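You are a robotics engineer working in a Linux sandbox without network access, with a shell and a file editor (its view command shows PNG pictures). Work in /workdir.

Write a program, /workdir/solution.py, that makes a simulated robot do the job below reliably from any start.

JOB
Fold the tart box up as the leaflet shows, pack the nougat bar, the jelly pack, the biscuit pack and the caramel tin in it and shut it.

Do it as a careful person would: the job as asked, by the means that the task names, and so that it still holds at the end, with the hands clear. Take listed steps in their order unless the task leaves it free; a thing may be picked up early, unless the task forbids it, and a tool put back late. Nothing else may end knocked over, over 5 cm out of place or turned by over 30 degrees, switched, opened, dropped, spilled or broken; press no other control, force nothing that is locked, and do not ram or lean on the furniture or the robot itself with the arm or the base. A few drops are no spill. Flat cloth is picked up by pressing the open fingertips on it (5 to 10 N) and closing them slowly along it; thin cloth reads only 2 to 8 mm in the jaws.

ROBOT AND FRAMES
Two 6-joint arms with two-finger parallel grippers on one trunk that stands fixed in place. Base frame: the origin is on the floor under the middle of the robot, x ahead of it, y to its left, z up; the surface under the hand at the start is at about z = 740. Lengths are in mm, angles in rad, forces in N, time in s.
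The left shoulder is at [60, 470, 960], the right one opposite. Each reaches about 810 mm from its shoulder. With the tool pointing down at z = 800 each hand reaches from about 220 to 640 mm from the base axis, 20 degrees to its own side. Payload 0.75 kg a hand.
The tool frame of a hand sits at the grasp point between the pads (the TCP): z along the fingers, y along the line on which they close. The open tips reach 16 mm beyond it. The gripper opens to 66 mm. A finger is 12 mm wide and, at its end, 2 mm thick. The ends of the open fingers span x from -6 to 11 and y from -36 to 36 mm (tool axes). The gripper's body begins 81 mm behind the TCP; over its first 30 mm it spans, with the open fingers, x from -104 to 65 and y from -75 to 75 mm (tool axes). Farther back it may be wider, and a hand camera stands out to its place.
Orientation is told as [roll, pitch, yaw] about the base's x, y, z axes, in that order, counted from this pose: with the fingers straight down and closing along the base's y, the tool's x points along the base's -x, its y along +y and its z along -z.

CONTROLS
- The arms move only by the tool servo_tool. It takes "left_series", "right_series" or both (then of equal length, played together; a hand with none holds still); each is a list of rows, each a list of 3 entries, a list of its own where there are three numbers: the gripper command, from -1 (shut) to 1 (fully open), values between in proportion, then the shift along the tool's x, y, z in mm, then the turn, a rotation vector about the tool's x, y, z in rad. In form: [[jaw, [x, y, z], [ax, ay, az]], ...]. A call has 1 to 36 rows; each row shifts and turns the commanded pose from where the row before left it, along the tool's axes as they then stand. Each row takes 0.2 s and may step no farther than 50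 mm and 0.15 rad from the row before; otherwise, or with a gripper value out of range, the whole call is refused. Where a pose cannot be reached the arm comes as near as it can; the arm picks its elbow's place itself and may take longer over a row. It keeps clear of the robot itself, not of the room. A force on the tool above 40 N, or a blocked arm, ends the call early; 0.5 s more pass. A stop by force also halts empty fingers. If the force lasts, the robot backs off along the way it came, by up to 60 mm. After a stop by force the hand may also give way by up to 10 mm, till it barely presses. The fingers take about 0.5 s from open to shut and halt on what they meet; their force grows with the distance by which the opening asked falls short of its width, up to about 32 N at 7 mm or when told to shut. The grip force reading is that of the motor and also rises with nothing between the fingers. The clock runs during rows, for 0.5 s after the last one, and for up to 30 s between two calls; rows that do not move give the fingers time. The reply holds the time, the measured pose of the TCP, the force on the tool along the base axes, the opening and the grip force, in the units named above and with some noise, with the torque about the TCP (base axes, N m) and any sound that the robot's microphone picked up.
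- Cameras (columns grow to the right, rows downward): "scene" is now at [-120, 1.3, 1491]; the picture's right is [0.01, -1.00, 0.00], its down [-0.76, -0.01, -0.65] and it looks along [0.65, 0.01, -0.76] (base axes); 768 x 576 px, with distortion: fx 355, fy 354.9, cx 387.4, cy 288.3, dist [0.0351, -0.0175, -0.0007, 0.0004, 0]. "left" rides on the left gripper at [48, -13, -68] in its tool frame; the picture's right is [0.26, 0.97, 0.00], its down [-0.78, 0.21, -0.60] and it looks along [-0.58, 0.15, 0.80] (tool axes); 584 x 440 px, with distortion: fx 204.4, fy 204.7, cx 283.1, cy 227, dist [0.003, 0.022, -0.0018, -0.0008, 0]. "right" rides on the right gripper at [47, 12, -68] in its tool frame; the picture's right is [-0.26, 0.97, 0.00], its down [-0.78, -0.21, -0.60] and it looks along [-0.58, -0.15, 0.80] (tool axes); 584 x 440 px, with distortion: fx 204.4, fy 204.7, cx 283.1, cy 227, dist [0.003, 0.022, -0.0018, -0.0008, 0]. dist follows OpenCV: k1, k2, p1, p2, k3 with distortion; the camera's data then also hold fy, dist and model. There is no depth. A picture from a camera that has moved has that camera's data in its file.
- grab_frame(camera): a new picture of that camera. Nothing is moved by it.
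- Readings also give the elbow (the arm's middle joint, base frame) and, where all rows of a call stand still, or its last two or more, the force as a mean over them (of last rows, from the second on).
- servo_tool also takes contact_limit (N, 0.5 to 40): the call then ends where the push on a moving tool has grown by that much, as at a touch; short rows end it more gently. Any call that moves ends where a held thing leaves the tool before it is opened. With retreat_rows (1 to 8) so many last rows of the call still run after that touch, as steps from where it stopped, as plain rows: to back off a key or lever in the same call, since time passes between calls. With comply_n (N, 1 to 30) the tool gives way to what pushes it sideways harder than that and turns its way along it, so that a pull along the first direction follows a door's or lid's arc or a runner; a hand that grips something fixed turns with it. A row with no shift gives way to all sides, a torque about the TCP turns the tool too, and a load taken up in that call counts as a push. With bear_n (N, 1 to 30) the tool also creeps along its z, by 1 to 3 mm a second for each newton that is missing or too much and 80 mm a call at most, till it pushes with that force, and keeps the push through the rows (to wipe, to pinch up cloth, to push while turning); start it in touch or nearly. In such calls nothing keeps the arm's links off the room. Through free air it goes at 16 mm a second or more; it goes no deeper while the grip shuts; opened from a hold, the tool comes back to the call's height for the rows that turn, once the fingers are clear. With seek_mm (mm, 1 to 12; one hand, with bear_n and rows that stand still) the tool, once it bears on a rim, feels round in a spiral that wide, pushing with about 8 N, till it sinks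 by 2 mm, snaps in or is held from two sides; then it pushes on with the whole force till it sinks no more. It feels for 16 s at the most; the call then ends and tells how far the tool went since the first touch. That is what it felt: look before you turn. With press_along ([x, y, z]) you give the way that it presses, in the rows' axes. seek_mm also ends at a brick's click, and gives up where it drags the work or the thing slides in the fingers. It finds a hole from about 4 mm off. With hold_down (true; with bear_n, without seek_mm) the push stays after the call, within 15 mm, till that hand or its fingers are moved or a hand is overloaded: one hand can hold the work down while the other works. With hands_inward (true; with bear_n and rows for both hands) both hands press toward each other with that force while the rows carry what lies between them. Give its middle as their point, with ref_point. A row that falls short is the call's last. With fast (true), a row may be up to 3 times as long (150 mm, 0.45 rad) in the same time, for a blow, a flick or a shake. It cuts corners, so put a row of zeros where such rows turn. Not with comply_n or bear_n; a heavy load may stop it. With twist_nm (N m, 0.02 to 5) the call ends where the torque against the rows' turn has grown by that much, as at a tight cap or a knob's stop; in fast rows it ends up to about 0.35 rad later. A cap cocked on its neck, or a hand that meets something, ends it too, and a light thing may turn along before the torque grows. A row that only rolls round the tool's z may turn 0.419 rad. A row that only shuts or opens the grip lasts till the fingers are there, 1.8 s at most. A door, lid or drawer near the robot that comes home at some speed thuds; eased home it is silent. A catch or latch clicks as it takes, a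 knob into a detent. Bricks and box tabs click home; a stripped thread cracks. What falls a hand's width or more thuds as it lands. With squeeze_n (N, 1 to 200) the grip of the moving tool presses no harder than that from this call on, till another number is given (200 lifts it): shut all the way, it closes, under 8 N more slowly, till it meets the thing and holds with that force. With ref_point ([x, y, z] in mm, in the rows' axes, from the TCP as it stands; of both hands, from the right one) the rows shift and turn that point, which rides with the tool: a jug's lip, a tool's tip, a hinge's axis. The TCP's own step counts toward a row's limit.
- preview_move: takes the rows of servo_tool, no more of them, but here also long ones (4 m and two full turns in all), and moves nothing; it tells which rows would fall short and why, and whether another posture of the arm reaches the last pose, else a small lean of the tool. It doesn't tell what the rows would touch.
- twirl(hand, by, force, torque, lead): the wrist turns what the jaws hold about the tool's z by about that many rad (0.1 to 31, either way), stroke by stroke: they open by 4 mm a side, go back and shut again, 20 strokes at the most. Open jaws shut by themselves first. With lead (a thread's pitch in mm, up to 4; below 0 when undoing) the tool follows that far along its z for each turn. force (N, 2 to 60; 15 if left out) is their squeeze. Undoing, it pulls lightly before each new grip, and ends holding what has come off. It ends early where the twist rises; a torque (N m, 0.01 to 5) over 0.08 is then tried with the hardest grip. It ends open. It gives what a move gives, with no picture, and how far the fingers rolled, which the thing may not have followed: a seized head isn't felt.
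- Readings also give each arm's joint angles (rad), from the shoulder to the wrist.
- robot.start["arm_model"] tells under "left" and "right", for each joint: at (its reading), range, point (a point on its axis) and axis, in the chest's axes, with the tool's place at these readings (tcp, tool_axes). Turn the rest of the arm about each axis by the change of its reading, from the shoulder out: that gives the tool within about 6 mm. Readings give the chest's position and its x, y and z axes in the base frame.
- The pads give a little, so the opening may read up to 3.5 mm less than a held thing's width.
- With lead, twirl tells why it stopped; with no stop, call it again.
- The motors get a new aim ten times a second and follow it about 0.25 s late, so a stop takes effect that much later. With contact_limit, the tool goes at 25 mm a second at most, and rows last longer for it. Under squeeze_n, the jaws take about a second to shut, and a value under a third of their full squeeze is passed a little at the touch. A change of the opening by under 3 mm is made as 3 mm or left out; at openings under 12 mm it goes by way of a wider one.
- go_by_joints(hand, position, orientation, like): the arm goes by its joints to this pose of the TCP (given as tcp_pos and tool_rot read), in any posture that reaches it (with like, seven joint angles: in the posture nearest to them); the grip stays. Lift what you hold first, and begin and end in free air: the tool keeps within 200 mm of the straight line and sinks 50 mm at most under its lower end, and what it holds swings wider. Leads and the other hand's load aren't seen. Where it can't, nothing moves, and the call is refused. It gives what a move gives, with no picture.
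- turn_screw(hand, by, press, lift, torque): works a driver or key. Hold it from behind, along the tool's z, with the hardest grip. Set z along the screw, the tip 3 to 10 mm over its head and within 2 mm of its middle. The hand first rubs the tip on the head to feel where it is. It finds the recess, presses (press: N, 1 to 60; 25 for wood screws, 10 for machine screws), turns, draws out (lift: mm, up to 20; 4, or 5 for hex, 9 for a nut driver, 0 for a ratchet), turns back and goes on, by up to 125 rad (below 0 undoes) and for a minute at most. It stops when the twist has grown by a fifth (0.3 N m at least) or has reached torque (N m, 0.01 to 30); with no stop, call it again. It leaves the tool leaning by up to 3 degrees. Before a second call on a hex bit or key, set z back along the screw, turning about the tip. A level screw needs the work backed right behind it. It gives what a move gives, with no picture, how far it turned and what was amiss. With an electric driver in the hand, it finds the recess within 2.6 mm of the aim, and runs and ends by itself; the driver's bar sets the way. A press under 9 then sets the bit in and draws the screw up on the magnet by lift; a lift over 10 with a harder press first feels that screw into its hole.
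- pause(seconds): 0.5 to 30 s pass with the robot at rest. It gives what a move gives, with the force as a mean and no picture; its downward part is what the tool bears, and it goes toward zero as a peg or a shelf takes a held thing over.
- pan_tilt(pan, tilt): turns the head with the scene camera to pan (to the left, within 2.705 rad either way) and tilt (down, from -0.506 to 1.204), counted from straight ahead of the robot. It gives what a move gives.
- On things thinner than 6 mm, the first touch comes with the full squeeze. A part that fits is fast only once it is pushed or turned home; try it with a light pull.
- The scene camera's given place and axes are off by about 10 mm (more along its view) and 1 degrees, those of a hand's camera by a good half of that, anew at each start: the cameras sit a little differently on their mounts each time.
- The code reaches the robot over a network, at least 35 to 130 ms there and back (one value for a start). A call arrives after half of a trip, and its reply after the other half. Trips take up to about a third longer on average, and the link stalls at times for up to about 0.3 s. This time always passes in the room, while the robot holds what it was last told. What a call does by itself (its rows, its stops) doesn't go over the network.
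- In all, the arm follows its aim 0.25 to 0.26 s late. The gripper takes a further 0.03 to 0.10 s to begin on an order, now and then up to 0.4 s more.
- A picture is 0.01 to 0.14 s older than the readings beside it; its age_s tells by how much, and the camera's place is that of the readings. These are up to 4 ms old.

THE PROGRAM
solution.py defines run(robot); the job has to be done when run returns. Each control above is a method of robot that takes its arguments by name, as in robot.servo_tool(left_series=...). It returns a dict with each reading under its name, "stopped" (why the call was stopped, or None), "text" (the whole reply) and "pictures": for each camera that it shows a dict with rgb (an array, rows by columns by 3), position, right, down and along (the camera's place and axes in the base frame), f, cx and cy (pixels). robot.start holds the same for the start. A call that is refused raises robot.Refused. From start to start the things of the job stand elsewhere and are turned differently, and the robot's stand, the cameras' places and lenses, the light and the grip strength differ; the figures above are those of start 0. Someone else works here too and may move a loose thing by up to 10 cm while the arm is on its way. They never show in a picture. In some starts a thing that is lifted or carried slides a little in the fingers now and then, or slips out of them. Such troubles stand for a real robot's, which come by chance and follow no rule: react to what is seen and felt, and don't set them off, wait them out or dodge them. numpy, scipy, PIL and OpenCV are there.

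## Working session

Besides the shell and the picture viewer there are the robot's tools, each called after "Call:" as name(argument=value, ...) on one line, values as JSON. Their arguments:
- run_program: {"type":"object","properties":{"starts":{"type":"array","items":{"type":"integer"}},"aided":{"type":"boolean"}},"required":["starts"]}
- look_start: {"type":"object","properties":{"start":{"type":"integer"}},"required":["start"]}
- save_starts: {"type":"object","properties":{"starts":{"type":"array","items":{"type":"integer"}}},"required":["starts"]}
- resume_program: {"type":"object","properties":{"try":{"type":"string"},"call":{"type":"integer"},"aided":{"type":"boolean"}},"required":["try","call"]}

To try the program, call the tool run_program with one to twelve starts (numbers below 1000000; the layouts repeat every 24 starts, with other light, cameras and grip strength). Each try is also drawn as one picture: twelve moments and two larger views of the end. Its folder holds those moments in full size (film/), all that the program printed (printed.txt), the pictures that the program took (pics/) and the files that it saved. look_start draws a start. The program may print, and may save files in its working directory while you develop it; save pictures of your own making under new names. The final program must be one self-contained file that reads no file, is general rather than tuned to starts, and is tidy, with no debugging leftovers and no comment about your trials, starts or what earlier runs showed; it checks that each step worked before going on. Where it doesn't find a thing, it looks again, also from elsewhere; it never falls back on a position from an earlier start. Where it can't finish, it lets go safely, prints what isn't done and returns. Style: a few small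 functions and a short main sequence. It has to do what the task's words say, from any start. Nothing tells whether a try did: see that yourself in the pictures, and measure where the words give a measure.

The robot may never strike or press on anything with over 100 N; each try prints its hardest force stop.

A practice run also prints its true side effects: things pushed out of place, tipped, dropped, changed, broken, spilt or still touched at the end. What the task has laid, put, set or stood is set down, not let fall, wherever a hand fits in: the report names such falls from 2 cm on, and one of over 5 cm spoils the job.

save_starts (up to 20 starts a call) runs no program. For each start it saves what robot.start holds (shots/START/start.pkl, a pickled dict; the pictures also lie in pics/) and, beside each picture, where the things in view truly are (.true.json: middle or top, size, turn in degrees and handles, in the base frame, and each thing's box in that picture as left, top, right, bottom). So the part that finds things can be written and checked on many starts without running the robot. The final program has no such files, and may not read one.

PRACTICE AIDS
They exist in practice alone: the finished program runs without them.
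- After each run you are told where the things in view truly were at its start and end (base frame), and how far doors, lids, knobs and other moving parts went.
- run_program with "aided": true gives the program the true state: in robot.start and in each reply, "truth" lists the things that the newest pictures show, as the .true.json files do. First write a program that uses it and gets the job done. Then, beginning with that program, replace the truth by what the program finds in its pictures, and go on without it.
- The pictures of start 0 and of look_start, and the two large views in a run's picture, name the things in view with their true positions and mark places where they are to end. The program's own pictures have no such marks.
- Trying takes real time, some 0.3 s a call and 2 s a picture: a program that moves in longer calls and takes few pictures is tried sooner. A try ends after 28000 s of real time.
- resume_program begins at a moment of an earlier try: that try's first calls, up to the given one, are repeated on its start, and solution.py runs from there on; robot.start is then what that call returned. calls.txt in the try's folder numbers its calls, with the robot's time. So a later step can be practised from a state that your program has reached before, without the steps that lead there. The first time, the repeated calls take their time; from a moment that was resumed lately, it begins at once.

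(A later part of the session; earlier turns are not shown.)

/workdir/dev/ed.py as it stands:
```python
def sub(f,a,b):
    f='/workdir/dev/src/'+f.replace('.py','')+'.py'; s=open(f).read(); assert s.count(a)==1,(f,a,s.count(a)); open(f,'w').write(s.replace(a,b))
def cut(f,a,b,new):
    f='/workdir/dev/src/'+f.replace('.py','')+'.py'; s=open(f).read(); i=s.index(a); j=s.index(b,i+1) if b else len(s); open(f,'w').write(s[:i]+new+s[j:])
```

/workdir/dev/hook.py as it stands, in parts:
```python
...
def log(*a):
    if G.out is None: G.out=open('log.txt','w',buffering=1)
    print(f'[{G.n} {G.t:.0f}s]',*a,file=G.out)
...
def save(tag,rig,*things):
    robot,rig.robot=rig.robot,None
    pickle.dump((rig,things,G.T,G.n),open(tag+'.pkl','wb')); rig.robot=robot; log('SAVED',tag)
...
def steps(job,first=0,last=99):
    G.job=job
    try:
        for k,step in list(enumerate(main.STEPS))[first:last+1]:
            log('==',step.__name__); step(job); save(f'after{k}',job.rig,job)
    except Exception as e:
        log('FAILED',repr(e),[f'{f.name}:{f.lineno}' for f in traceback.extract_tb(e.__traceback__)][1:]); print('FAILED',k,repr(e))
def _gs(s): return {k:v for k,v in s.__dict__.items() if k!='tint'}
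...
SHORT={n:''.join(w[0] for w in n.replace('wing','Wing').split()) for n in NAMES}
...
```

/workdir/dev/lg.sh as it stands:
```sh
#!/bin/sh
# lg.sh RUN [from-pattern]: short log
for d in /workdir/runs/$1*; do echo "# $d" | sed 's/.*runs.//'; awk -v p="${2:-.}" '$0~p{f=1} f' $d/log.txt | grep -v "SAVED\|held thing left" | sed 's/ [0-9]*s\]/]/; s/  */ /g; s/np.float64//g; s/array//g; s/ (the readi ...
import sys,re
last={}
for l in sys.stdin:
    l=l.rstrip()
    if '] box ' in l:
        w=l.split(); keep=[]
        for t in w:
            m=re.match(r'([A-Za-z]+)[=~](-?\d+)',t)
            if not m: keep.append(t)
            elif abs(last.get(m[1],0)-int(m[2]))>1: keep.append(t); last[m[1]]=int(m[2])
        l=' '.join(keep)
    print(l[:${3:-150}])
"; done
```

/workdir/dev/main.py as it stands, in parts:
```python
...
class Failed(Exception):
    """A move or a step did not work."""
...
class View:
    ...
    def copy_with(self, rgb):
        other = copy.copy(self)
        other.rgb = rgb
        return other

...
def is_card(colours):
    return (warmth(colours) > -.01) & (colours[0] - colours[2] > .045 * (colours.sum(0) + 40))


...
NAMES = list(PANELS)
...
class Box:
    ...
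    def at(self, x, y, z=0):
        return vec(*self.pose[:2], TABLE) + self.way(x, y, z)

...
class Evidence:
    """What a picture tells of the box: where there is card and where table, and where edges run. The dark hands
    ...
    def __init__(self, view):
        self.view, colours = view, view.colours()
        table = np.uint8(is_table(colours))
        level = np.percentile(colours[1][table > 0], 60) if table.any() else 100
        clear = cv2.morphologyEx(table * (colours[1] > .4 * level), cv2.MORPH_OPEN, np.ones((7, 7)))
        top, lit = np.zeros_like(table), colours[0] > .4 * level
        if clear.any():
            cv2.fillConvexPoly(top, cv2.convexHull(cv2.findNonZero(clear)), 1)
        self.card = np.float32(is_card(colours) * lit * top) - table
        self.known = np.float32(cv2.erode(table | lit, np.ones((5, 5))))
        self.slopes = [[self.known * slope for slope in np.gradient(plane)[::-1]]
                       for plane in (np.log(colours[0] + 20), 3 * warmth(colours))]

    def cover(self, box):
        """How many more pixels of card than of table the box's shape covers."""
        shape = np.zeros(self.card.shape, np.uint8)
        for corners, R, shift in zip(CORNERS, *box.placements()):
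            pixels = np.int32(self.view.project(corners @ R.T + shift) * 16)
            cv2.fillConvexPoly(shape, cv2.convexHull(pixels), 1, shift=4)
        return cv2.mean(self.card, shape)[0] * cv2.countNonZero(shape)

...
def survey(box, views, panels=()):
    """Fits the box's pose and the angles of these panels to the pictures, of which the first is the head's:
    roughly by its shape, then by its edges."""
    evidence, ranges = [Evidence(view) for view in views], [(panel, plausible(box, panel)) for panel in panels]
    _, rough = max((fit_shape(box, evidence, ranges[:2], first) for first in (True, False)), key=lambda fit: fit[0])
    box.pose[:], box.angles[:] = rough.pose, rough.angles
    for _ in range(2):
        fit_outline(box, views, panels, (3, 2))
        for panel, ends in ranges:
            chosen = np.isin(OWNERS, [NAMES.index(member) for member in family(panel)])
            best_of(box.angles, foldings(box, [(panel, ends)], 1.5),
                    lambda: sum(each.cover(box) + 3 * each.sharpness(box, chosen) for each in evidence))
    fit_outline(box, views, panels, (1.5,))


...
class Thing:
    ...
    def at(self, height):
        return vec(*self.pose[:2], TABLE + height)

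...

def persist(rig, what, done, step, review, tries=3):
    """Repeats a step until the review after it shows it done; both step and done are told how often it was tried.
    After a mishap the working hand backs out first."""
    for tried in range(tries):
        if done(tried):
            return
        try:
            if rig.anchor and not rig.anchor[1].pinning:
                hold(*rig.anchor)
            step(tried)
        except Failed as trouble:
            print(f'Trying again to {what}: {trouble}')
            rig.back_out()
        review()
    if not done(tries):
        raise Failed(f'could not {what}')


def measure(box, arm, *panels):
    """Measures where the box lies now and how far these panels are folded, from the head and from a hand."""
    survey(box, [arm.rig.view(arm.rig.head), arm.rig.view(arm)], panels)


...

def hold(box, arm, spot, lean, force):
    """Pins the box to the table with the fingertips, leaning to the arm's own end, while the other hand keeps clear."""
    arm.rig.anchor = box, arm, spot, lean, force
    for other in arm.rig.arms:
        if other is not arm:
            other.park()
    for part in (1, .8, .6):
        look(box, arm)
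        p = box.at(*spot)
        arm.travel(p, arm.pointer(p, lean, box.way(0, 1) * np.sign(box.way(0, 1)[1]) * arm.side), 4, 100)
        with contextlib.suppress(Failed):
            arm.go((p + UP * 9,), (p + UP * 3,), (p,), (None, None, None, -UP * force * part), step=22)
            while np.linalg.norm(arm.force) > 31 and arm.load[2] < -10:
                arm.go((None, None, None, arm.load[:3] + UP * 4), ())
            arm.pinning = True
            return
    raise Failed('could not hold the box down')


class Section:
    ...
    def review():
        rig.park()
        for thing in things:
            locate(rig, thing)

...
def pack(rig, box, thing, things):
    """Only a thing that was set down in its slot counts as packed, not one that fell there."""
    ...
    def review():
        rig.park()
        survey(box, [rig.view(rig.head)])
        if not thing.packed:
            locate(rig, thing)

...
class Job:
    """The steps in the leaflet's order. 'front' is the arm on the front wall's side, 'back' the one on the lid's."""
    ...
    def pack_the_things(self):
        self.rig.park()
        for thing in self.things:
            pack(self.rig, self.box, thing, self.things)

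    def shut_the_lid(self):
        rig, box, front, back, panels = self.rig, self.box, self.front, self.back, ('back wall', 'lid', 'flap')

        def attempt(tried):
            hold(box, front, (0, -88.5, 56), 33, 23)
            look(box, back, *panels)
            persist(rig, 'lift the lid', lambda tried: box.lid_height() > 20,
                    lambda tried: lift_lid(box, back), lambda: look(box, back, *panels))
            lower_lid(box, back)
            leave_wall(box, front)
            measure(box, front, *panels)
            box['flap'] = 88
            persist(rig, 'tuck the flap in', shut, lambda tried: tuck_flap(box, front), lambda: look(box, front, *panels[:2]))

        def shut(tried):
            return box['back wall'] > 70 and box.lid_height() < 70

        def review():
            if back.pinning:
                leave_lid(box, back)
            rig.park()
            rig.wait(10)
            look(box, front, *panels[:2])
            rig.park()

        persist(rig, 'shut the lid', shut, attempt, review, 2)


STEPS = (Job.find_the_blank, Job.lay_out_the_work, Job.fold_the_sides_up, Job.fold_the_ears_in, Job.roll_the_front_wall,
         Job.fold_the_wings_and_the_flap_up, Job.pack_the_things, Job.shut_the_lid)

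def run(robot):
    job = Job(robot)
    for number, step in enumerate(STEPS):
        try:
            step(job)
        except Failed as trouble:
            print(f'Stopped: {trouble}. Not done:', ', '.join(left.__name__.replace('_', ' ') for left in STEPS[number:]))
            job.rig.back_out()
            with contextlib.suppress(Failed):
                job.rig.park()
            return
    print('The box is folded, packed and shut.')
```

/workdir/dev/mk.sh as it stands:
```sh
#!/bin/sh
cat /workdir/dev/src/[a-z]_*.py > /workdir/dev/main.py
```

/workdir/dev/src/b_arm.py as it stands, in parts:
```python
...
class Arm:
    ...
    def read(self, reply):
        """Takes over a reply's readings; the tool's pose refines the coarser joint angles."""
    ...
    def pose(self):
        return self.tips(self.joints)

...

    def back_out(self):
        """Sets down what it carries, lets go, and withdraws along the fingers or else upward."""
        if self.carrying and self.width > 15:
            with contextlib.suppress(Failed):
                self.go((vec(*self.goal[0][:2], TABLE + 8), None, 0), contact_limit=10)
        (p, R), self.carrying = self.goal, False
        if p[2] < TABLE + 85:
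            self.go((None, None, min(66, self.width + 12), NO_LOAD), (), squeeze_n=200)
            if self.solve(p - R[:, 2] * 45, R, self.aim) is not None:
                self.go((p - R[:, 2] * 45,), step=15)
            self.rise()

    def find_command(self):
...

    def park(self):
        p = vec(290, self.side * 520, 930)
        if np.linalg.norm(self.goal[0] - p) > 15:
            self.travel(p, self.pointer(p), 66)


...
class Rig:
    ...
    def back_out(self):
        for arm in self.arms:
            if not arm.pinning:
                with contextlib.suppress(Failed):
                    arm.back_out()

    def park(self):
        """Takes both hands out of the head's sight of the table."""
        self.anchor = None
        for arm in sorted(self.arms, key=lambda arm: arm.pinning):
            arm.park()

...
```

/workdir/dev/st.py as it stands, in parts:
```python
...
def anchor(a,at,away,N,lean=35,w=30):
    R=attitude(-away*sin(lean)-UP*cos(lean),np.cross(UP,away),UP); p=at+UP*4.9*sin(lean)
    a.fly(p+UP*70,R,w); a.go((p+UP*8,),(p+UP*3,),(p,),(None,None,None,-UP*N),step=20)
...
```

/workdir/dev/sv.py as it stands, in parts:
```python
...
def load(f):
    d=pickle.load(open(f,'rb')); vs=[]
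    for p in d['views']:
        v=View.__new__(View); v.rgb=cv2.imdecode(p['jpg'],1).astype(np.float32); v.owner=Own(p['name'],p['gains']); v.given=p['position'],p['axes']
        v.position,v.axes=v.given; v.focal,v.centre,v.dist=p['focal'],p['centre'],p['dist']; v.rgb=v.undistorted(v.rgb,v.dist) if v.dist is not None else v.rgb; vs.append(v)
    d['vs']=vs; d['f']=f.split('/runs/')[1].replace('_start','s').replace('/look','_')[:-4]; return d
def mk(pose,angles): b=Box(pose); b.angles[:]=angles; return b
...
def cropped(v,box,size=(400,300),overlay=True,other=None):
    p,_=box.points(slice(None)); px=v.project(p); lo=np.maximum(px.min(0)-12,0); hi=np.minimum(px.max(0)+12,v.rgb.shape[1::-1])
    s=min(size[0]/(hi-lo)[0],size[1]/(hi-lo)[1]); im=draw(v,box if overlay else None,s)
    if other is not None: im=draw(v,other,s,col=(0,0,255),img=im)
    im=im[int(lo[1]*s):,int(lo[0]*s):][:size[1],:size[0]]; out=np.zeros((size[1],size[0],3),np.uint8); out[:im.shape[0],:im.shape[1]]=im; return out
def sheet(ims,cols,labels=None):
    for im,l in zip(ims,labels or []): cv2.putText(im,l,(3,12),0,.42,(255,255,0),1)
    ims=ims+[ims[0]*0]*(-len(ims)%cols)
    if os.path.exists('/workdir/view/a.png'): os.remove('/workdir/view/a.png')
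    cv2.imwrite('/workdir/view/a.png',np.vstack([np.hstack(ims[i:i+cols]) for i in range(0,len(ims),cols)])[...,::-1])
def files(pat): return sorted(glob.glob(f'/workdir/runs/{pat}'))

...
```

```bash
cd /workdir/dev; cat > t14.py <<'EOF'
from sv import *
from multiprocessing import Pool
def one(f):
    d=load(f); b=mk(*d['before']); P_=list(d['panels'])
    main.survey(b,d['vs'],P_)
    return d['f'],b.pose-d['pose'],[(SHORT[n],d['angles'][NAMES.index(n)],b[n]) for n in P_ if d['fresh'][NAMES.index(n)]],d['tilt']
fs=[f for p in sys.argv[1:] for f in files(p)]
with Pool(2) as p: R=p.map(one,fs)
for f,e,A,tilt in R:
    if abs(e[:2]).max()>3.5 or abs(e[2])>1.5 or any(abs(a-g)>8 for _,a,g in A): print(f,e.round(),' '.join(f"{n}{a:.0f}>{g:.0f}" for n,a,g in A if abs(a-g)>8),'tilt' if tilt else '',end='; ')
E=np.array([r[1] for r in R]); D=[abs(a-g) for r in R for _,a,g in r[2]]; print('\n',len(R),'rms',np.sqrt((E**2).mean(0)).round(2),'angles',np.percentile(D,[50,75,90]).round(1))
EOF
time python3 t14.py '117_start9/look*' '117_start1[01]/look*'
python3 - <<'EOF'
from ed import *
sub('d_card',"        self.card = np.float32(is_card(colours) * lit * top) - table\n","        self.card = np.float32(np.where(lit * top * is_card(colours), 1, -1. * (table | lit * top)))\n")
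sub('d_card',"each.cover(box) + 3 * each.sharpness","each.cover(box) + 4 * each.sharpness")
EOF
sh mk.sh; python3 t14.py '117_start9/look*' '117_start1[01]/look*'
```

```text
117s9_306 [ 0. -0. -0.] nfe85>-48 ; 117s9_314 [ 0. -0.  0.] nfe86>-47 ; 117s9_322 [ 0. -0. -0.] nfe87>-50 ; 117s10_341 [ 1.  0. -0.] iw46>62 ; 117s10_352 [ 0.  0. -0.] iw98>86 ; 117s10_590 [ 3. -2. -1.] l-1>20 f76>67 ; 117s10_599 [-0.  1.  0.] f77>69 ; 117s11_364 [ 0.  1. -0.] iw74>52 ; 117s11_376 [ 0.  1. -0.] iw77>64 ; 117s11_387 [-0.  1. -0.] iw77>63 ; 117s11_398 [-1.  1. -0.] iw77>63 ; 117s11_409 [-1.  1.  0.] iw77>63 ; 117s11_420 [-0.  1.  0.] iw77>63 ; 117s11_431 [-1.  1.  0.] iw77>63 ; 
 101 rms [0.6 0.6 0.2] angles [1.2 2.4 8.8]
117s10_341 [ 0.  0. -0.] iw46>61 ; 117s10_352 [ 0.  0. -0.] iw98>86 ; 117s10_590 [ 3. -2. -1.] l-1>20 f76>67 ; 117s10_599 [-0.  1.  0.] f77>69 ; 117s11_364 [ 0.  1. -0.] iw74>52 ; 117s11_376 [ 0.  1. -0.] iw77>64 ; 117s11_387 [-0.  1. -0.] iw77>63 ; 117s11_398 [-1.  1. -0.] iw77>63 ; 117s11_409 [-1.  1.  0.] iw77>64 ; 117s11_420 [-0.  1.  0.] iw77>64 ; 117s11_431 [-1.  1.  0.] iw77>63 ; 
 101 rms [0.7 0.6 0.2] angles [1.3 2.1 5. ]
real	1m28.392s
user	2m47.770s
sys	0m0.693s
```

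```bash
cd /workdir; sh dev/lg.sh 117_start10 "== shut" 140 | grep -v "find\|grip\| e "; cd dev; cat > t11.py <<'EOF'
from sv import *
ims=[]
for f in sys.argv[1:]:
    d=load(files(f+'.pkl')[0]); P_=d['panels']; T=mk(d['pose'],d['angles']); b=mk(*d['before']); main.survey(b,d['vs'],P_); print(P_,b.pose-T.pose,[round(b[n]) for n in P_],[round(T[n]) for n in P_])
    for v in d['vs']:
        e=Evidence(v); ims+=[cropped(v,T,(560,360),other=b),cropped(v.copy_with(np.dstack([e.card*120+128]*3)),T,(560,360),overlay=False)]
        print(e.cover(T),e.cover(b))
sheet(ims,2)
EOF
python3 t11.py 117_start10/look590
```

```text
117_start10
[573] == shut_the_lid
[576] see 409 84 272
[578] pin -23.0 [ 4. -5. 27.] [ 1. -1. -0.]
[581] see 409 84 272 bw-2 l3(0) f73(77)
[590] see 410 83 272 E 3 -2 -0.7 bw-2 l20(-1) f67(76)
[599] see 409 86 273 bw87 l69 f69(77) fbe99(89)
[606] tuck z [ -2. -79. 40.] [ -0. -77. 47.]
[610] see 409 85 272 bw85(88) l92
[617] see 410 88 272 E 0 2 -0.2 bw82(~87) l94(88)
('back wall', 'lid', 'flap') [ 2.7 -1.9 -0.8] [-2, 20, 67] [0, -1, 76]
6601.0 7208.0
12745.0 19751.0
```

View /workdir/view/a.png

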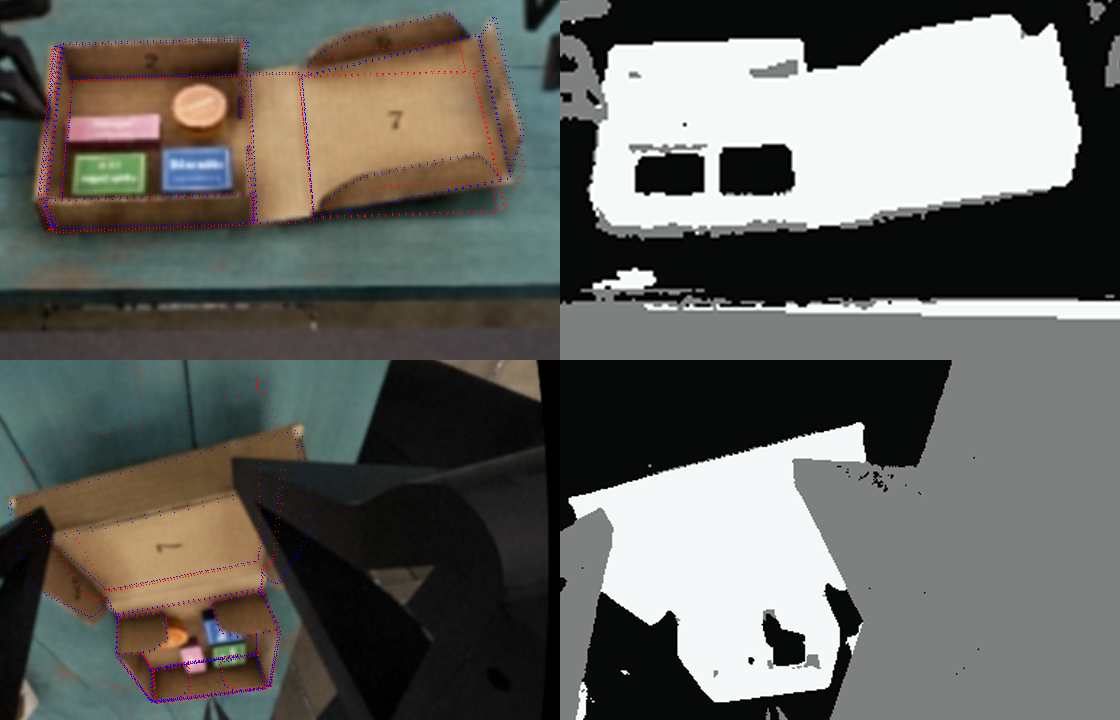

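```bash
cd /workdir/dev; cat src/h_pack.py
```

```text
# ---------------------------------------------------------------- making room, and packing

def work_place(box):
    """Where both arms reach every crease: square to the robot, a little towards the front wall's side."""
    lid_side = np.sign(box.way(0, 1)[1])
    return Box((418, -85 * lid_side, box.pose[2] + (90 * lid_side - box.pose[2] + 180) % 360 - 180))


def drag_blank(box, front, back, place):
    """Slides the blank to its place under both hands, which go a little farther as it lags behind them."""
    spots = {front: -110, back: 130}

    def ways(arm, poses, z):
        return [(p, arm.pointer(p, 15, vec(0, arm.side, 0))) for p in (Box(pose).at(0, spots[arm], z) for pose in poses)]

    for arm in spots:
        arm.travel(*ways(arm, [box.pose], 0)[0], 40, 70)
    rig, poses = front.rig, box.pose + np.outer(np.linspace(0, 1.27, 8)[1:], place.pose - box.pose)
    rig.play({arm: arm.line(ways(arm, [box.pose], 15) + ways(arm, [box.pose], 5) + [(None, None, None, -UP * 8)], 12) for arm in spots})
    rig.play({arm: arm.line([way for pose in poses for way in ways(arm, [pose], 5)], 40) for arm in spots})
    rig.play({arm: arm.line([(None, None, None, NO_LOAD)] + ways(arm, poses[-1:], 90)) for arm in spots})


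def track_blank(rig, box):
    """Finds the flat blank anew with the hands out of the way."""
    rig.park()
    view = rig.view(rig.head)
    found = find_blank(view)
    if not found:
        raise Failed('the blank is out of sight')
    box.pose[:] = found.pose
    for reach in (5, 3, 2):
        adjust([box.outline_term(view, reach)], [(box.pose, box.pose.copy(), vec(10, 10, 3))], .7)


def in_the_way(p, boxes):
    """Whether a thing at p would hinder the work on a box that lies at any of these places."""
    return any(abs(x) < 200 and -290 < y < 425 for x, y, _ in (box.local(p) for box in boxes))


def handy(arm, p, margin=0):
    return 300 - margin < p[0] < 525 + margin and 260 - margin < np.linalg.norm((p - arm.shoulder) * LEVEL) < 570 + margin


def nearer_arm(rig, p):
    return min(rig.arms, key=lambda arm: np.linalg.norm(p - arm.shoulder))


def free_spot(view, arm, thing, others, boxes):
    """The nearest clear piece of table that is handy and out of the way, by a path that passes the other things."""
    def cost(spot):
        path = np.linspace(thing.at(0), spot, 20)
        near = [np.linalg.norm(path - other.at(0), axis=1) for other in others]
        bare = is_table(view.colours(view.project(spot + vec(*[(45 * cos(a), 45 * sin(a), 0) for a in range(0, 360, 30)]))))
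        return (np.linalg.norm(spot - thing.at(0)) + 100 * (1 - bare.mean()) * (np.linalg.norm(spot - thing.at(0)) > 90)
                + sum(10 * max(0, 80 - gaps.min()) + 10 * max(0, 110 - gaps[-1]) for gaps in near)
                + 100 * sum(abs(x) < 165 and -230 < y < 385 for x, y, _ in boxes[0].local(path)) + 1000 * in_the_way(spot, boxes))
    return min((vec(x, arm.side * y, TABLE) for x in range(370, 491, 30) for y in range(380, 521, 35)), key=cost)


def slide(arm, thing, spot):
    """Slides a thing over the table under two fingertips."""
    def way(p, z):
        lean = np.clip((np.linalg.norm((p - arm.shoulder) * LEVEL) - 400) / 8, 0, 35)
        return p + UP * (z + 5 * sin(lean)), arm.pointer(p, lean)

    start = thing.at(0)
    arm.travel(*way(start, 18), 16, 70)
    arm.go(way(start, 28), way(start, 21), way(start, 18), (None, None, None, -UP * 4), step=20)
    arm.go(*[way(p, 18) for p in np.linspace(start, spot, 6)[1:]], step=20)
    arm.go((None, None, None, NO_LOAD), way(spot, 90))


def locate(rig, thing):
    """Looks for a thing from the head, and else from each hand over its side of the table. Returns the picture."""
    view = rig.view(rig.head)
    if thing.find(view):
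        return view
    for x, y in ((400, 60), (400, 300), (500, 450)):
        for arm in rig.arms:
            p = vec(x, arm.side * y, TABLE + 190)
            arm.travel(p, arm.pointer(p), 66)
            view = rig.view(arm)
            arm.park()
            if thing.find(view, p[:2], (170, 170)):
                return view
    raise Failed(f'the {thing.name} was not found')


def make_room(rig, things, boxes):
    """Brings every thing within easy reach and out of the blank's way."""
    def misplaced():
        return [thing for thing in things
                if in_the_way(thing.at(0), boxes) or not handy(nearer_arm(rig, thing.at(0)), thing.at(0))]

    def step(tried):
        thing = misplaced()[0]
        arm = nearer_arm(rig, thing.at(0))
        slide(arm, thing, free_spot(rig.view(rig.head), arm, thing, [t for t in things if t is not thing], boxes))

    def review():
        rig.park()
        for thing in things:
            locate(rig, thing)

    review()
    persist(rig, 'make room', lambda tried: not misplaced(), step, review, 12)


def above(arm, thing, height, lean):
    """The waypoint over a thing from which the jaws close across its width; near the shoulder it cannot lean."""
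    p, radial = thing.at(height), (thing.at(0) - arm.shoulder) * LEVEL
    along = unit(radial) if thing.length == thing.width else vec(cos(thing.pose[2]), sin(thing.pose[2]), 0)
    return p, arm.pointer(p, np.clip((np.linalg.norm(radial) - 320) / 7, 0, lean), -along * np.sign(along @ radial))


def pick(arm, thing, lean):
    """Takes a thing gently by its sides, after a close look that shows it still where it was."""
    for _ in range(4):
        expected = thing.at(0)
        arm.travel(*above(arm, thing, 95, lean), 66)
        if not thing.find(arm.rig.view(arm), expected[:2], (110, 110)):
            raise Failed(f'the {thing.name} is gone')
        if np.linalg.norm(thing.at(0) - expected) < 20:
            break
    arm.go(*[above(arm, thing, height, lean) for height in (50, 25, 6)], step=15)
    arm.go((None, None, min(66, thing.width + 14)), ())
    for _ in range(6):
        before = arm.width
        arm.go((None, None, 0), (), (), (), squeeze_n=4)
        if arm.width > before - .5:
            break
    check_grip(arm, thing)


def check_grip(arm, thing):
    if not -7 < arm.width - thing.width < 5:
        raise Failed(f'the {thing.name} is not in the fingers')


def carry_in(box, arm, thing):
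    """Picks a thing up, carries it over the walls, sets it down in its slot and lets go."""
    p = box.at(thing.slot[0], 2 + thing.slot[1] * np.sign(box.way(0, 1)[1]), THICKNESS + 5)
    away = box.way(0, 1) * np.sign(box.way(0, 1)[1]) * arm.side
    lean = next(a for a in range(40) if a == 39 or np.linalg.norm((p - arm.shoulder) * LEVEL + away * WRIST * sin(a)) < 575)
    pick(arm, thing, lean)
    arm.carrying = True
    arm.travel(p, attitude(-away * sin(lean) - UP * cos(lean), np.cross(UP, away), -away), 0, 72)
    check_grip(arm, thing)
    arm.go((p + UP * 20,), (p,), step=12)
    check_grip(arm, thing)
    arm.carrying = False
    arm.go((None, None, arm.width + 9), (), (), (p + UP * 90,), step=15, squeeze_n=200)
    arm.go((None, None, 66))
    thing.packed = thing.find(arm.rig.view(arm), p[:2], (15, 15)) and np.linalg.norm((thing.at(0) - p) * LEVEL) < 20


def pack(rig, box, thing, things):
    """Only a thing that was set down in its slot counts as packed, not one that fell there."""
    def step(tried):
        if abs(box.local(thing.at(0))[:2]).max() > 85 and not handy(nearer_arm(rig, thing.at(0)), thing.at(0), 25):
            make_room(rig, [other for other in things if not other.packed], [box])
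        carry_in(box, nearer_arm(rig, thing.at(0)), thing)

    def review():
        rig.park()
        survey(box, [rig.view(rig.head)])
        if not thing.packed:
            locate(rig, thing)

    locate(rig, thing)
    persist(rig, f'pack the {thing.name}', lambda tried: thing.packed, step, review, 6)
```

```bash
cd /workdir/dev; cat > e22.py <<'EOF'
from ed import *
cut('g_moves',"def persist(","def measure(",'''def attempt(rig, what, action, *arguments):
    """Whether an action went through; after a mishap the working hand backs out."""
    try:
        action(*arguments)
    except Failed as trouble:
        print(f'While trying to {what}: {trouble}.')
        rig.back_out()
        return False
    return True


def persist(rig, what, done, step, review, tries=3):
    """Repeats a step until the review after it shows it done; both step and done are told how often it was tried."""
    for tried in range(tries):
        if done(tried):
            return
        if rig.anchor and not holds(*rig.anchor[:3]):
            hold(*rig.anchor)
        attempt(rig, what, step, tried)
        if not attempt(rig, what, review):
            review()
    if not done(tries):
        raise Failed(f'{tries} tries to {what} were not enough')


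''')
sub('g_moves',"def hold(box, arm, spot, lean, force):",'''def holds(box, arm, spot):
    return arm.pinning and arm.force[2] > 8 and np.linalg.norm(arm.pose[0] - box.at(*spot)) < 15


def hold(box, arm, spot, lean, force):''')
cut('b_arm',"    def back_out(self):\n        for arm in self.arms:","    def park(self):\n        \"\"\"Takes both",'''    def back_out(self):
        """Withdraws the working hands; where one cannot, the holding hand makes way first."""
        try:
            for arm in self.arms:
                if not arm.pinning:
                    arm.back_out()
        except Failed:
            for arm in sorted(self.arms, key=lambda arm: not arm.pinning):
                with contextlib.suppress(Failed):
                    arm.back_out()

''')
sub('z_main',"        for thing in self.things:\n            pack(self.rig, self.box, thing, self.things)","        for thing in self.things:\n            if not thing.packed:\n                pack(self.rig, self.box, thing, self.things)")
sub('z_main',"        def attempt(tried):","        def close(tried):")
sub('z_main',"persist(rig, 'shut the lid', shut, attempt, review, 2)","persist(rig, 'shut the lid', shut, close, review, 2)")
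cut('z_main',"def run(robot):",None,'''def run(robot):
    job, names = Job(robot), [step.__name__.replace('_', ' ') for step in STEPS]
    for number, step in enumerate(STEPS):
        if not any(attempt(job.rig, names[number], step, job) for _ in range(2)):
            attempt(job.rig, 'take the hands away', job.rig.park)
            print('Stopped. Not done:', ', '.join(names[number:]))
            return
    print('The box is folded, packed and shut.')
''')
s=open('hook.py').read()
s=s.replace("log('==',step.__name__); step(job); save(f'after{k}',job.rig,job)","log('==',step.__name__)\n            if not any(attempt(job.rig,step.__name__,step,job) for _ in range(2)): raise Failed('gave up')\n            save(f'after{k}',job.rig,job)")
open('hook.py','w').write(s)
EOF
python3 e22.py; sh mk.sh; cd ..; cat > solution.py <<'EOF'
import sys; sys.path.insert(0,'/workdir/dev')
from hook import *
def run(robot): steps(Job(robot))
EOF
python3 -c "import solution"
```

```text
(no output)
```

Call:
run_program(starts=[8,9,11,12,13], aided=true)

```text
start 8: the program ran to its end; ended at 1248 s after 603 calls; force stops 0; side effects: none; picture: runs/129_start8/film.png
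truly, at the start (base frame, mm): tart box middle [411.0, -15.0, 741.0], turned 179.0 degrees; nougat bar middle [474.0, 265.0, 749.0], turned 162.0 degrees; tart box inside top [411.0, -17.0, 743.0], turned 179.0 degrees; jelly pack middle [404.0, 405.0, 749.0], turned -178.0 degrees; biscuit pack middle [661.0, -417.0, 749.0], turned 159.0 degrees; caramel tin middle [392.0, -438.0, 749.0], turned 29.0 degrees; tart box back wall middle [410.0, -132.0, 741.0], turned to -0.0 degrees (shut 90.0, open 0.0); tart box lid middle [408.0, -244.0, 741.0], turned to 0.0 degrees (shut 90.0, open 0.0); tart box right back ear middle [298.0, -131.0, 741.0], turned to 0.0 degrees (shut 90.0, open 0.0); tart box right lid wing middle [306.0, -247.0, 741.0], turned to 0.0 degrees (shut 90.0, open 0.0); tart box left lid wing middle [510.0, -249.0, 741.0], turned to 0.0 degrees (shut 90.0, open 0.0); tart box left back ear middle [522.0, -133.0, 741.0], turned to 0.0 degrees (shut 90.0, open 0.0); tart box lid flap middle [407.0, -352.0, 741.0], turned to 0.0 degrees (shut 90.0, open 0.0); tart box right side middle [299.0, -14.0, 741.0], turned to 0.0 degrees (shut 90.0, open 0.0); tart box right front ear middle [300.0, 104.0, 741.0], turned to -0.0 degrees (shut 90.0, open 0.0); tart box wall top middle [413.0, 131.0, 741.0], turned to -0.0 degrees (shut 90.0, open 0.0)
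truly, at the end (base frame, mm): tart box wall top middle [408.0, 175.0, 793.0], turned to 79.5 degrees (shut 90.0, open 0.0); tart box front wall middle [408.0, 179.0, 767.0], turned to 89.5 degrees (shut 90.0, open 0.0); tart box lid flap middle [408.0, 167.0, 785.0], turned to 90.1 degrees (shut 90.0, open 0.0); tart box inner wall middle [408.0, 172.0, 769.0], turned to 99.5 degrees (shut 90.0, open 0.0)
truly, parts that move: tart box back wall turns from 90 (shut) to 0 (open) degrees: -0 at the start, -0.1 to 90.5 on the way, 87.2 at the end; tart box lid turns from 90 (shut) to 0 (open) degrees: 0 at the start, -1.1 to 91.8 on the way, 88.4 at the end; tart box right back ear turns from 90 (shut) to 0 (open) degrees: 0 at the start, -45.4 to 151 on the way, 89.4 at the end; tart box right lid wing turns from 90 (shut) to 0 (open) degrees: 0 at the start, 0 to 153.6 on the way, 91.4 at the end; tart box left lid wing turns from 90 (shut) to 0 (open) degrees: 0 at the start, 0 to 155.6 on the way, 92 at the end; tart box left back ear turns from 90 (shut) to 0 (open) degrees: 0 at the start, -76.2 to 159.6 on the way, 89.4 at the end; tart box lid flap turns from 90 (shut) to 0 (open) degrees: 0 at the start, 0 to 145.5 on the way, 90.1 at the end; tart box right side turns from 90 (shut) to 0 (open) degrees: 0 at the start, 0 to 151 on the way, 89.5 at the end

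start 9: the program ran to its end; ended at 1221 s after 610 calls; force stops 0; side effects: none; picture: runs/129_start9/film.png
truly, at the start (base frame, mm): tart box middle [457.0, 70.0, 741.0], turned -174.0 degrees; nougat bar middle [357.0, 340.0, 749.0], turned -63.0 degrees; tart box inside top [457.0, 68.0, 743.0], turned -174.0 degrees; jelly pack middle [605.0, 298.0, 749.0], turned 22.0 degrees; biscuit pack middle [369.0, -336.0, 749.0], turned 100.0 degrees; caramel tin middle [543.0, -415.0, 749.0], turned -26.0 degrees; tart box inner wall middle [440.0, 244.0, 741.0], turned to 0.0 degrees (shut 90.0, open 0.0); tart box wall top middle [443.0, 215.0, 741.0], turned to -0.0 degrees (shut 90.0, open 0.0); tart box front wall middle [446.0, 187.0, 741.0], turned to -0.0 degrees (shut 90.0, open 0.0); tart box left front ear middle [557.0, 198.0, 741.0], turned to -0.0 degrees (shut 90.0, open 0.0); tart box right front ear middle [334.0, 176.0, 741.0], turned to -0.0 degrees (shut 90.0, open 0.0); tart box right back ear middle [357.0, -57.0, 741.0], turned to 0.0 degrees (shut 90.0, open 0.0); tart box right lid wing middle [379.0, -172.0, 741.0], turned to 0.0 degrees (shut 90.0, open 0.0); tart box left side middle [569.0, 81.0, 741.0], turned to 0.0 degrees (shut 90.0, open 0.0); tart box right side middle [346.0, 59.0, 741.0], turned to 0.0 degrees (shut 90.0, open 0.0); tart box lid middle [480.0, -158.0, 741.0], turned to 0.0 degrees (shut 90.0, open 0.0)
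truly, at the end (base frame, mm): tart box wall top middle [417.0, 164.0, 792.0], turned to 92.8 degrees (shut 90.0, open 0.0); tart box front wall middle [417.0, 167.0, 767.0], turned to 89.5 degrees (shut 90.0, open 0.0); tart box inner wall middle [417.0, 160.0, 767.0], turned to 86.4 degrees (shut 90.0, open 0.0); tart box lid flap middle [417.0, 155.0, 768.0], turned to 86.1 degrees (shut 90.0, open 0.0)
truly, parts that move: tart box inner wall turns from 90 (shut) to 0 (open) degrees: 0 at the start, 0 to 112.1 on the way, 86.4 at the end; tart box wall top turns from 90 (shut) to 0 (open) degrees: -0 at the start, -0 to 97.4 on the way, 92.8 at the end; tart box front wall turns from 90 (shut) to 0 (open) degrees: -0 at the start, -0.1 to 90.5 on the way, 89.5 at the end; tart box left front ear turns from 90 (shut) to 0 (open) degrees: -0 at the start, -72 to 152.7 on the way, 89.6 at the end; tart box right front ear turns from 90 (shut) to 0 (open) degrees: -0 at the start, -40.4 to 146.3 on the way, 89.6 at the end; tart box right back ear turns from 90 (shut) to 0 (open) degrees: 0 at the start, -40.4 to 153.8 on the way, 89.4 at the end; tart box right lid wing turns from 90 (shut) to 0 (open) degrees: 0 at the start, 0 to 154 on the way, 91.5 at the end; tart box left side turns from 90 (shut) to 0 (open) degrees: 0 at the start, 0 to 158.9 on the way, 89.7 at the end

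start 11: the program ran to its end; ended at 1214 s after 603 calls; force stops 0; side effects: none; picture: runs/129_start11/film.png
truly, at the start (base frame, mm): tart box middle [364.0, 1.0, 741.0], turned -150.0 degrees; nougat bar middle [649.0, 242.0, 749.0], turned -46.0 degrees; tart box inside top [365.0, -1.0, 743.0], turned -150.0 degrees; jelly pack middle [344.0, 315.0, 749.0], turned 61.0 degrees; biscuit pack middle [291.0, -323.0, 749.0], turned 0.0 degrees; caramel tin middle [387.0, -412.0, 749.0], turned -37.0 degrees; tart box front wall middle [306.0, 103.0, 741.0], turned to -0.0 degrees (shut 90.0, open 0.0); tart box wall top middle [291.0, 128.0, 741.0], turned to -0.0 degrees (shut 90.0, open 0.0); tart box inner wall middle [277.0, 152.0, 741.0], turned to 0.0 degrees (shut 90.0, open 0.0); tart box left front ear middle [403.0, 158.0, 741.0], turned to -0.0 degrees (shut 90.0, open 0.0); tart box right front ear middle [208.0, 47.0, 741.0], turned to -0.0 degrees (shut 90.0, open 0.0); tart box left side middle [461.0, 56.0, 741.0], turned to 0.0 degrees (shut 90.0, open 0.0); tart box right lid wing middle [391.0, -252.0, 741.0], turned to 0.0 degrees (shut 90.0, open 0.0); tart box right back ear middle [325.0, -156.0, 741.0], turned to 0.0 degrees (shut 90.0, open 0.0); tart box lid middle [478.0, -198.0, 741.0], turned to 0.0 degrees (shut 90.0, open 0.0); tart box back wall middle [422.0, -101.0, 741.0], turned to -0.0 degrees (shut 90.0, open 0.0)
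truly, at the end (base frame, mm): tart box wall top middle [411.0, 168.0, 792.0], turned to 93.3 degrees (shut 90.0, open 0.0); tart box front wall middle [411.0, 171.0, 767.0], turned to 89.5 degrees (shut 90.0, open 0.0); tart box inner wall middle [411.0, 164.0, 767.0], turned to 85.9 degrees (shut 90.0, open 0.0); tart box lid flap middle [411.0, 160.0, 771.0], turned to 87.1 degrees (shut 90.0, open 0.0)
truly, parts that move: tart box front wall turns from 90 (shut) to 0 (open) degrees: -0 at the start, -0.1 to 90.6 on the way, 89.5 at the end; tart box wall top turns from 90 (shut) to 0 (open) degrees: -0 at the start, -0 to 97.2 on the way, 93.3 at the end; tart box inner wall turns from 90 (shut) to 0 (open) degrees: 0 at the start, 0 to 111.2 on the way, 85.9 at the end; tart box left front ear turns from 90 (shut) to 0 (open) degrees: -0 at the start, -74.8 to 155 on the way, 89.6 at the end; tart box right front ear turns from 90 (shut) to 0 (open) degrees: -0 at the start, -44.6 to 147.2 on the way, 89.6 at the end; tart box left side turns from 90 (shut) to 0 (open) degrees: 0 at the start, 0 to 159.8 on the way, 89.7 at the end; tart box right lid wing turns from 90 (shut) to 0 (open) degrees: 0 at the start, 0 to 151 on the way, 89.7 at the end; tart box right back ear turns from 90 (shut) to 0 (open) degrees: 0 at the start, -44.5 to 151.7 on the way, 89.7 at the end

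start 12: the program ran to its end; ended at 1209 s after 582 calls; force stops 0; side effects: none; picture: runs/129_start12/film.png
truly, at the start (base frame, mm): tart box middle [474.0, 25.0, 741.0], turned -168.0 degrees; nougat bar middle [396.0, 262.0, 749.0], turned -151.0 degrees; tart box inside top [474.0, 23.0, 743.0], turned -168.0 degrees; jelly pack middle [547.0, 360.0, 749.0], turned 169.0 degrees; biscuit pack middle [669.0, -408.0, 749.0], turned -169.0 degrees; caramel tin middle [523.0, -454.0, 749.0], turned 134.0 degrees; tart box right lid wing middle [422.0, -224.0, 741.0], turned to 0.0 degrees (shut 90.0, open 0.0); tart box right back ear middle [388.0, -112.0, 741.0], turned to 0.0 degrees (shut 90.0, open 0.0); tart box lid middle [521.0, -199.0, 741.0], turned to 0.0 degrees (shut 90.0, open 0.0); tart box back wall middle [498.0, -90.0, 741.0], turned to -0.0 degrees (shut 90.0, open 0.0); tart box right side middle [364.0, 2.0, 741.0], turned to 0.0 degrees (shut 90.0, open 0.0); tart box lid flap middle [543.0, -304.0, 741.0], turned to 0.0 degrees (shut 90.0, open 0.0); tart box right front ear middle [340.0, 117.0, 741.0], turned to -0.0 degrees (shut 90.0, open 0.0); tart box left lid wing middle [622.0, -181.0, 741.0], turned to 0.0 degrees (shut 90.0, open 0.0); tart box left back ear middle [608.0, -66.0, 741.0], turned to 0.0 degrees (shut 90.0, open 0.0); tart box front wall middle [450.0, 140.0, 741.0], turned to -0.0 degrees (shut 90.0, open 0.0)
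truly, at the end (base frame, mm): tart box wall top middle [404.0, 162.0, 792.0], turned to 93.5 degrees (shut 90.0, open 0.0); tart box front wall middle [403.0, 165.0, 767.0], turned to 89.5 degrees (shut 90.0, open 0.0); tart box inner wall middle [404.0, 158.0, 767.0], turned to 85.7 degrees (shut 90.0, open 0.0); tart box lid flap middle [404.0, 153.0, 773.0], turned to 87.6 degrees (shut 90.0, open 0.0)
truly, parts that move: tart box right lid wing turns from 90 (shut) to 0 (open) degrees: 0 at the start, 0 to 151.4 on the way, 89.9 at the end; tart box right back ear turns from 90 (shut) to 0 (open) degrees: 0 at the start, -56.1 to 152.4 on the way, 89.7 at the end; tart box lid turns from 90 (shut) to 0 (open) degrees: 0 at the start, -1.2 to 92 on the way, 92 at the end; tart box back wall turns from 90 (shut) to 0 (open) degrees: -0 at the start, -0.2 to 90.5 on the way, 87.5 at the end; tart box right side turns from 90 (shut) to 0 (open) degrees: 0 at the start, 0 to 154.1 on the way, 89.7 at the end; tart box lid flap turns from 90 (shut) to 0 (open) degrees: 0 at the start, 0 to 147.7 on the way, 87.6 at the end; tart box right front ear turns from 90 (shut) to 0 (open) degrees: -0 at the start, -56.2 to 149.9 on the way, 89.6 at the end; tart box left lid wing turns from 90 (shut) to 0 (open) degrees: 0 at the start, 0 to 154.9 on the way, 92.2 at the end

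start 13: the program ran to its end; ended at 1267 s after 631 calls; force stops 2, the hardest at 40 N; side effects: none; picture: runs/129_start13/film.png
truly, at the start (base frame, mm): tart box middle [424.0, 20.0, 741.0], turned -156.0 degrees; nougat bar middle [274.0, 447.0, 749.0], turned -116.0 degrees; tart box inside top [424.0, 19.0, 743.0], turned -156.0 degrees; jelly pack middle [390.0, 443.0, 749.0], turned 121.0 degrees; biscuit pack middle [442.0, -425.0, 749.0], turned 91.0 degrees; caramel tin middle [296.0, -276.0, 749.0], turned -14.0 degrees; tart box right back ear middle [369.0, -132.0, 741.0], turned to 0.0 degrees (shut 90.0, open 0.0); tart box inner wall middle [353.0, 180.0, 741.0], turned to 0.0 degrees (shut 90.0, open 0.0); tart box wall top middle [364.0, 154.0, 741.0], turned to -0.0 degrees (shut 90.0, open 0.0); tart box back wall middle [471.0, -87.0, 741.0], turned to -0.0 degrees (shut 90.0, open 0.0); tart box front wall middle [376.0, 127.0, 741.0], turned to -0.0 degrees (shut 90.0, open 0.0); tart box right lid wing middle [425.0, -234.0, 741.0], turned to 0.0 degrees (shut 90.0, open 0.0); tart box lid middle [517.0, -189.0, 741.0], turned to 0.0 degrees (shut 90.0, open 0.0); tart box left front ear middle [478.0, 173.0, 741.0], turned to -0.0 degrees (shut 90.0, open 0.0); tart box right side middle [321.0, -25.0, 741.0], turned to 0.0 degrees (shut 90.0, open 0.0); tart box right front ear middle [274.0, 82.0, 741.0], turned to -0.0 degrees (shut 90.0, open 0.0)
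truly, at the end (base frame, mm): tart box wall top middle [417.0, 180.0, 792.0], turned to 90.8 degrees (shut 90.0, open 0.0); tart box front wall middle [417.0, 183.0, 767.0], turned to 89.4 degrees (shut 90.0, open 0.0); tart box lid flap middle [417.0, 171.0, 783.0], turned to 89.8 degrees (shut 90.0, open 0.0); tart box inner wall middle [417.0, 176.0, 767.0], turned to 88.4 degrees (shut 90.0, open 0.0)
truly, parts that move: tart box right back ear turns from 90 (shut) to 0 (open) degrees: 0 at the start, -47.5 to 153.1 on the way, 89.7 at the end; tart box inner wall turns from 90 (shut) to 0 (open) degrees: 0 at the start, 0 to 109 on the way, 88.4 at the end; tart box wall top turns from 90 (shut) to 0 (open) degrees: -0 at the start, -0 to 97.4 on the way, 90.8 at the end; tart box back wall turns from 90 (shut) to 0 (open) degrees: -0 at the start, -0.2 to 90.5 on the way, 87.3 at the end; tart box front wall turns from 90 (shut) to 0 (open) degrees: -0 at the start, -0.1 to 90.5 on the way, 89.4 at the end; tart box right lid wing turns from 90 (shut) to 0 (open) degrees: 0 at the start, 0 to 152.9 on the way, 90.9 at the end; tart box lid turns from 90 (shut) to 0 (open) degrees: 0 at the start, -1.2 to 91.8 on the way, 89 at the end; tart box left front ear turns from 90 (shut) to 0 (open) degrees: -0 at the start, -76.6 to 154.2 on the way, 89.6 at the end
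```

```bash
cd /workdir; ls runs | tail -6; sh dev/lg.sh 129 . 130 | grep "^129\|PRINT\|!!\|FAILED\|tuck z"; for s in 8 9 11 12 13; do sh dev/lg.sh 129_start$s "== shut" 110 | grep "see" | tail -2; done
```

```text
128_start10
129_start11
129_start12
129_start13
129_start8
129_start9
129_start11
[339] !! ['heard: click, click']
[591] tuck z [ -5. -81. 40.] [ -0. -77. 47.]
129_start12
[328] !! ['heard: click, click']
[570] tuck z [ -4. -81. 41.] [ -0. -77. 47.]
129_start13
[41] !! ['stopped in row 6 (left hand): the force on the tool passed its limit at 40 N
[42] PRINT While trying to make room: stopped in row 6 (left hand): the force on the tool passed its limit at 40 N
[178] !! ['stopped in row 10 (left hand): the force on the tool passed its limit at 40 N
[179] PRINT While trying to raise the near side: stopped in row 10 (left hand): the force on the tool passed its limit at 40 N
[359] !! ['heard: click, click']
[619] tuck z [ -2. -79. 41.] [ -0. -77. 47.]
129_start8
[326] !! ['heard: click, click']
[591] tuck z [ -4. -80. 41.] [ -0. -77. 47.]
129_start9
[329] !! ['heard: click, click']
[598] tuck z [ -1. -79. 40.] [ -0. -77. 47.]
[595] see 416 79 270 bw93(89) l88(92)
[602] see 418 79 269 bw92(~87) l82(88)
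[602] see 428 76 274 E 2 1 -0.3 bw84(88) l98(94)
[609] see 427 76 274 bw84(~88) l98(94)
[595] see 419 77 269 iw95(86) bw82(88) l98(93)
[602] see 418 78 270 E -1 3 0.8 iw95(86) bw82(~88) l97(93)
[574] see 405 76 271 E -1 3 -0.4 iw95(86) bw73(88) l106(92)
[581] see 405 76 270 E -1 2 -0.5 iw95(86) bw86 l92
[623] see 419 86 273 E -1 -2 0.5 bw92 l90
[630] see 419 85 273 E -0 -3 -0.3 bw94(~87) l82(89)
```

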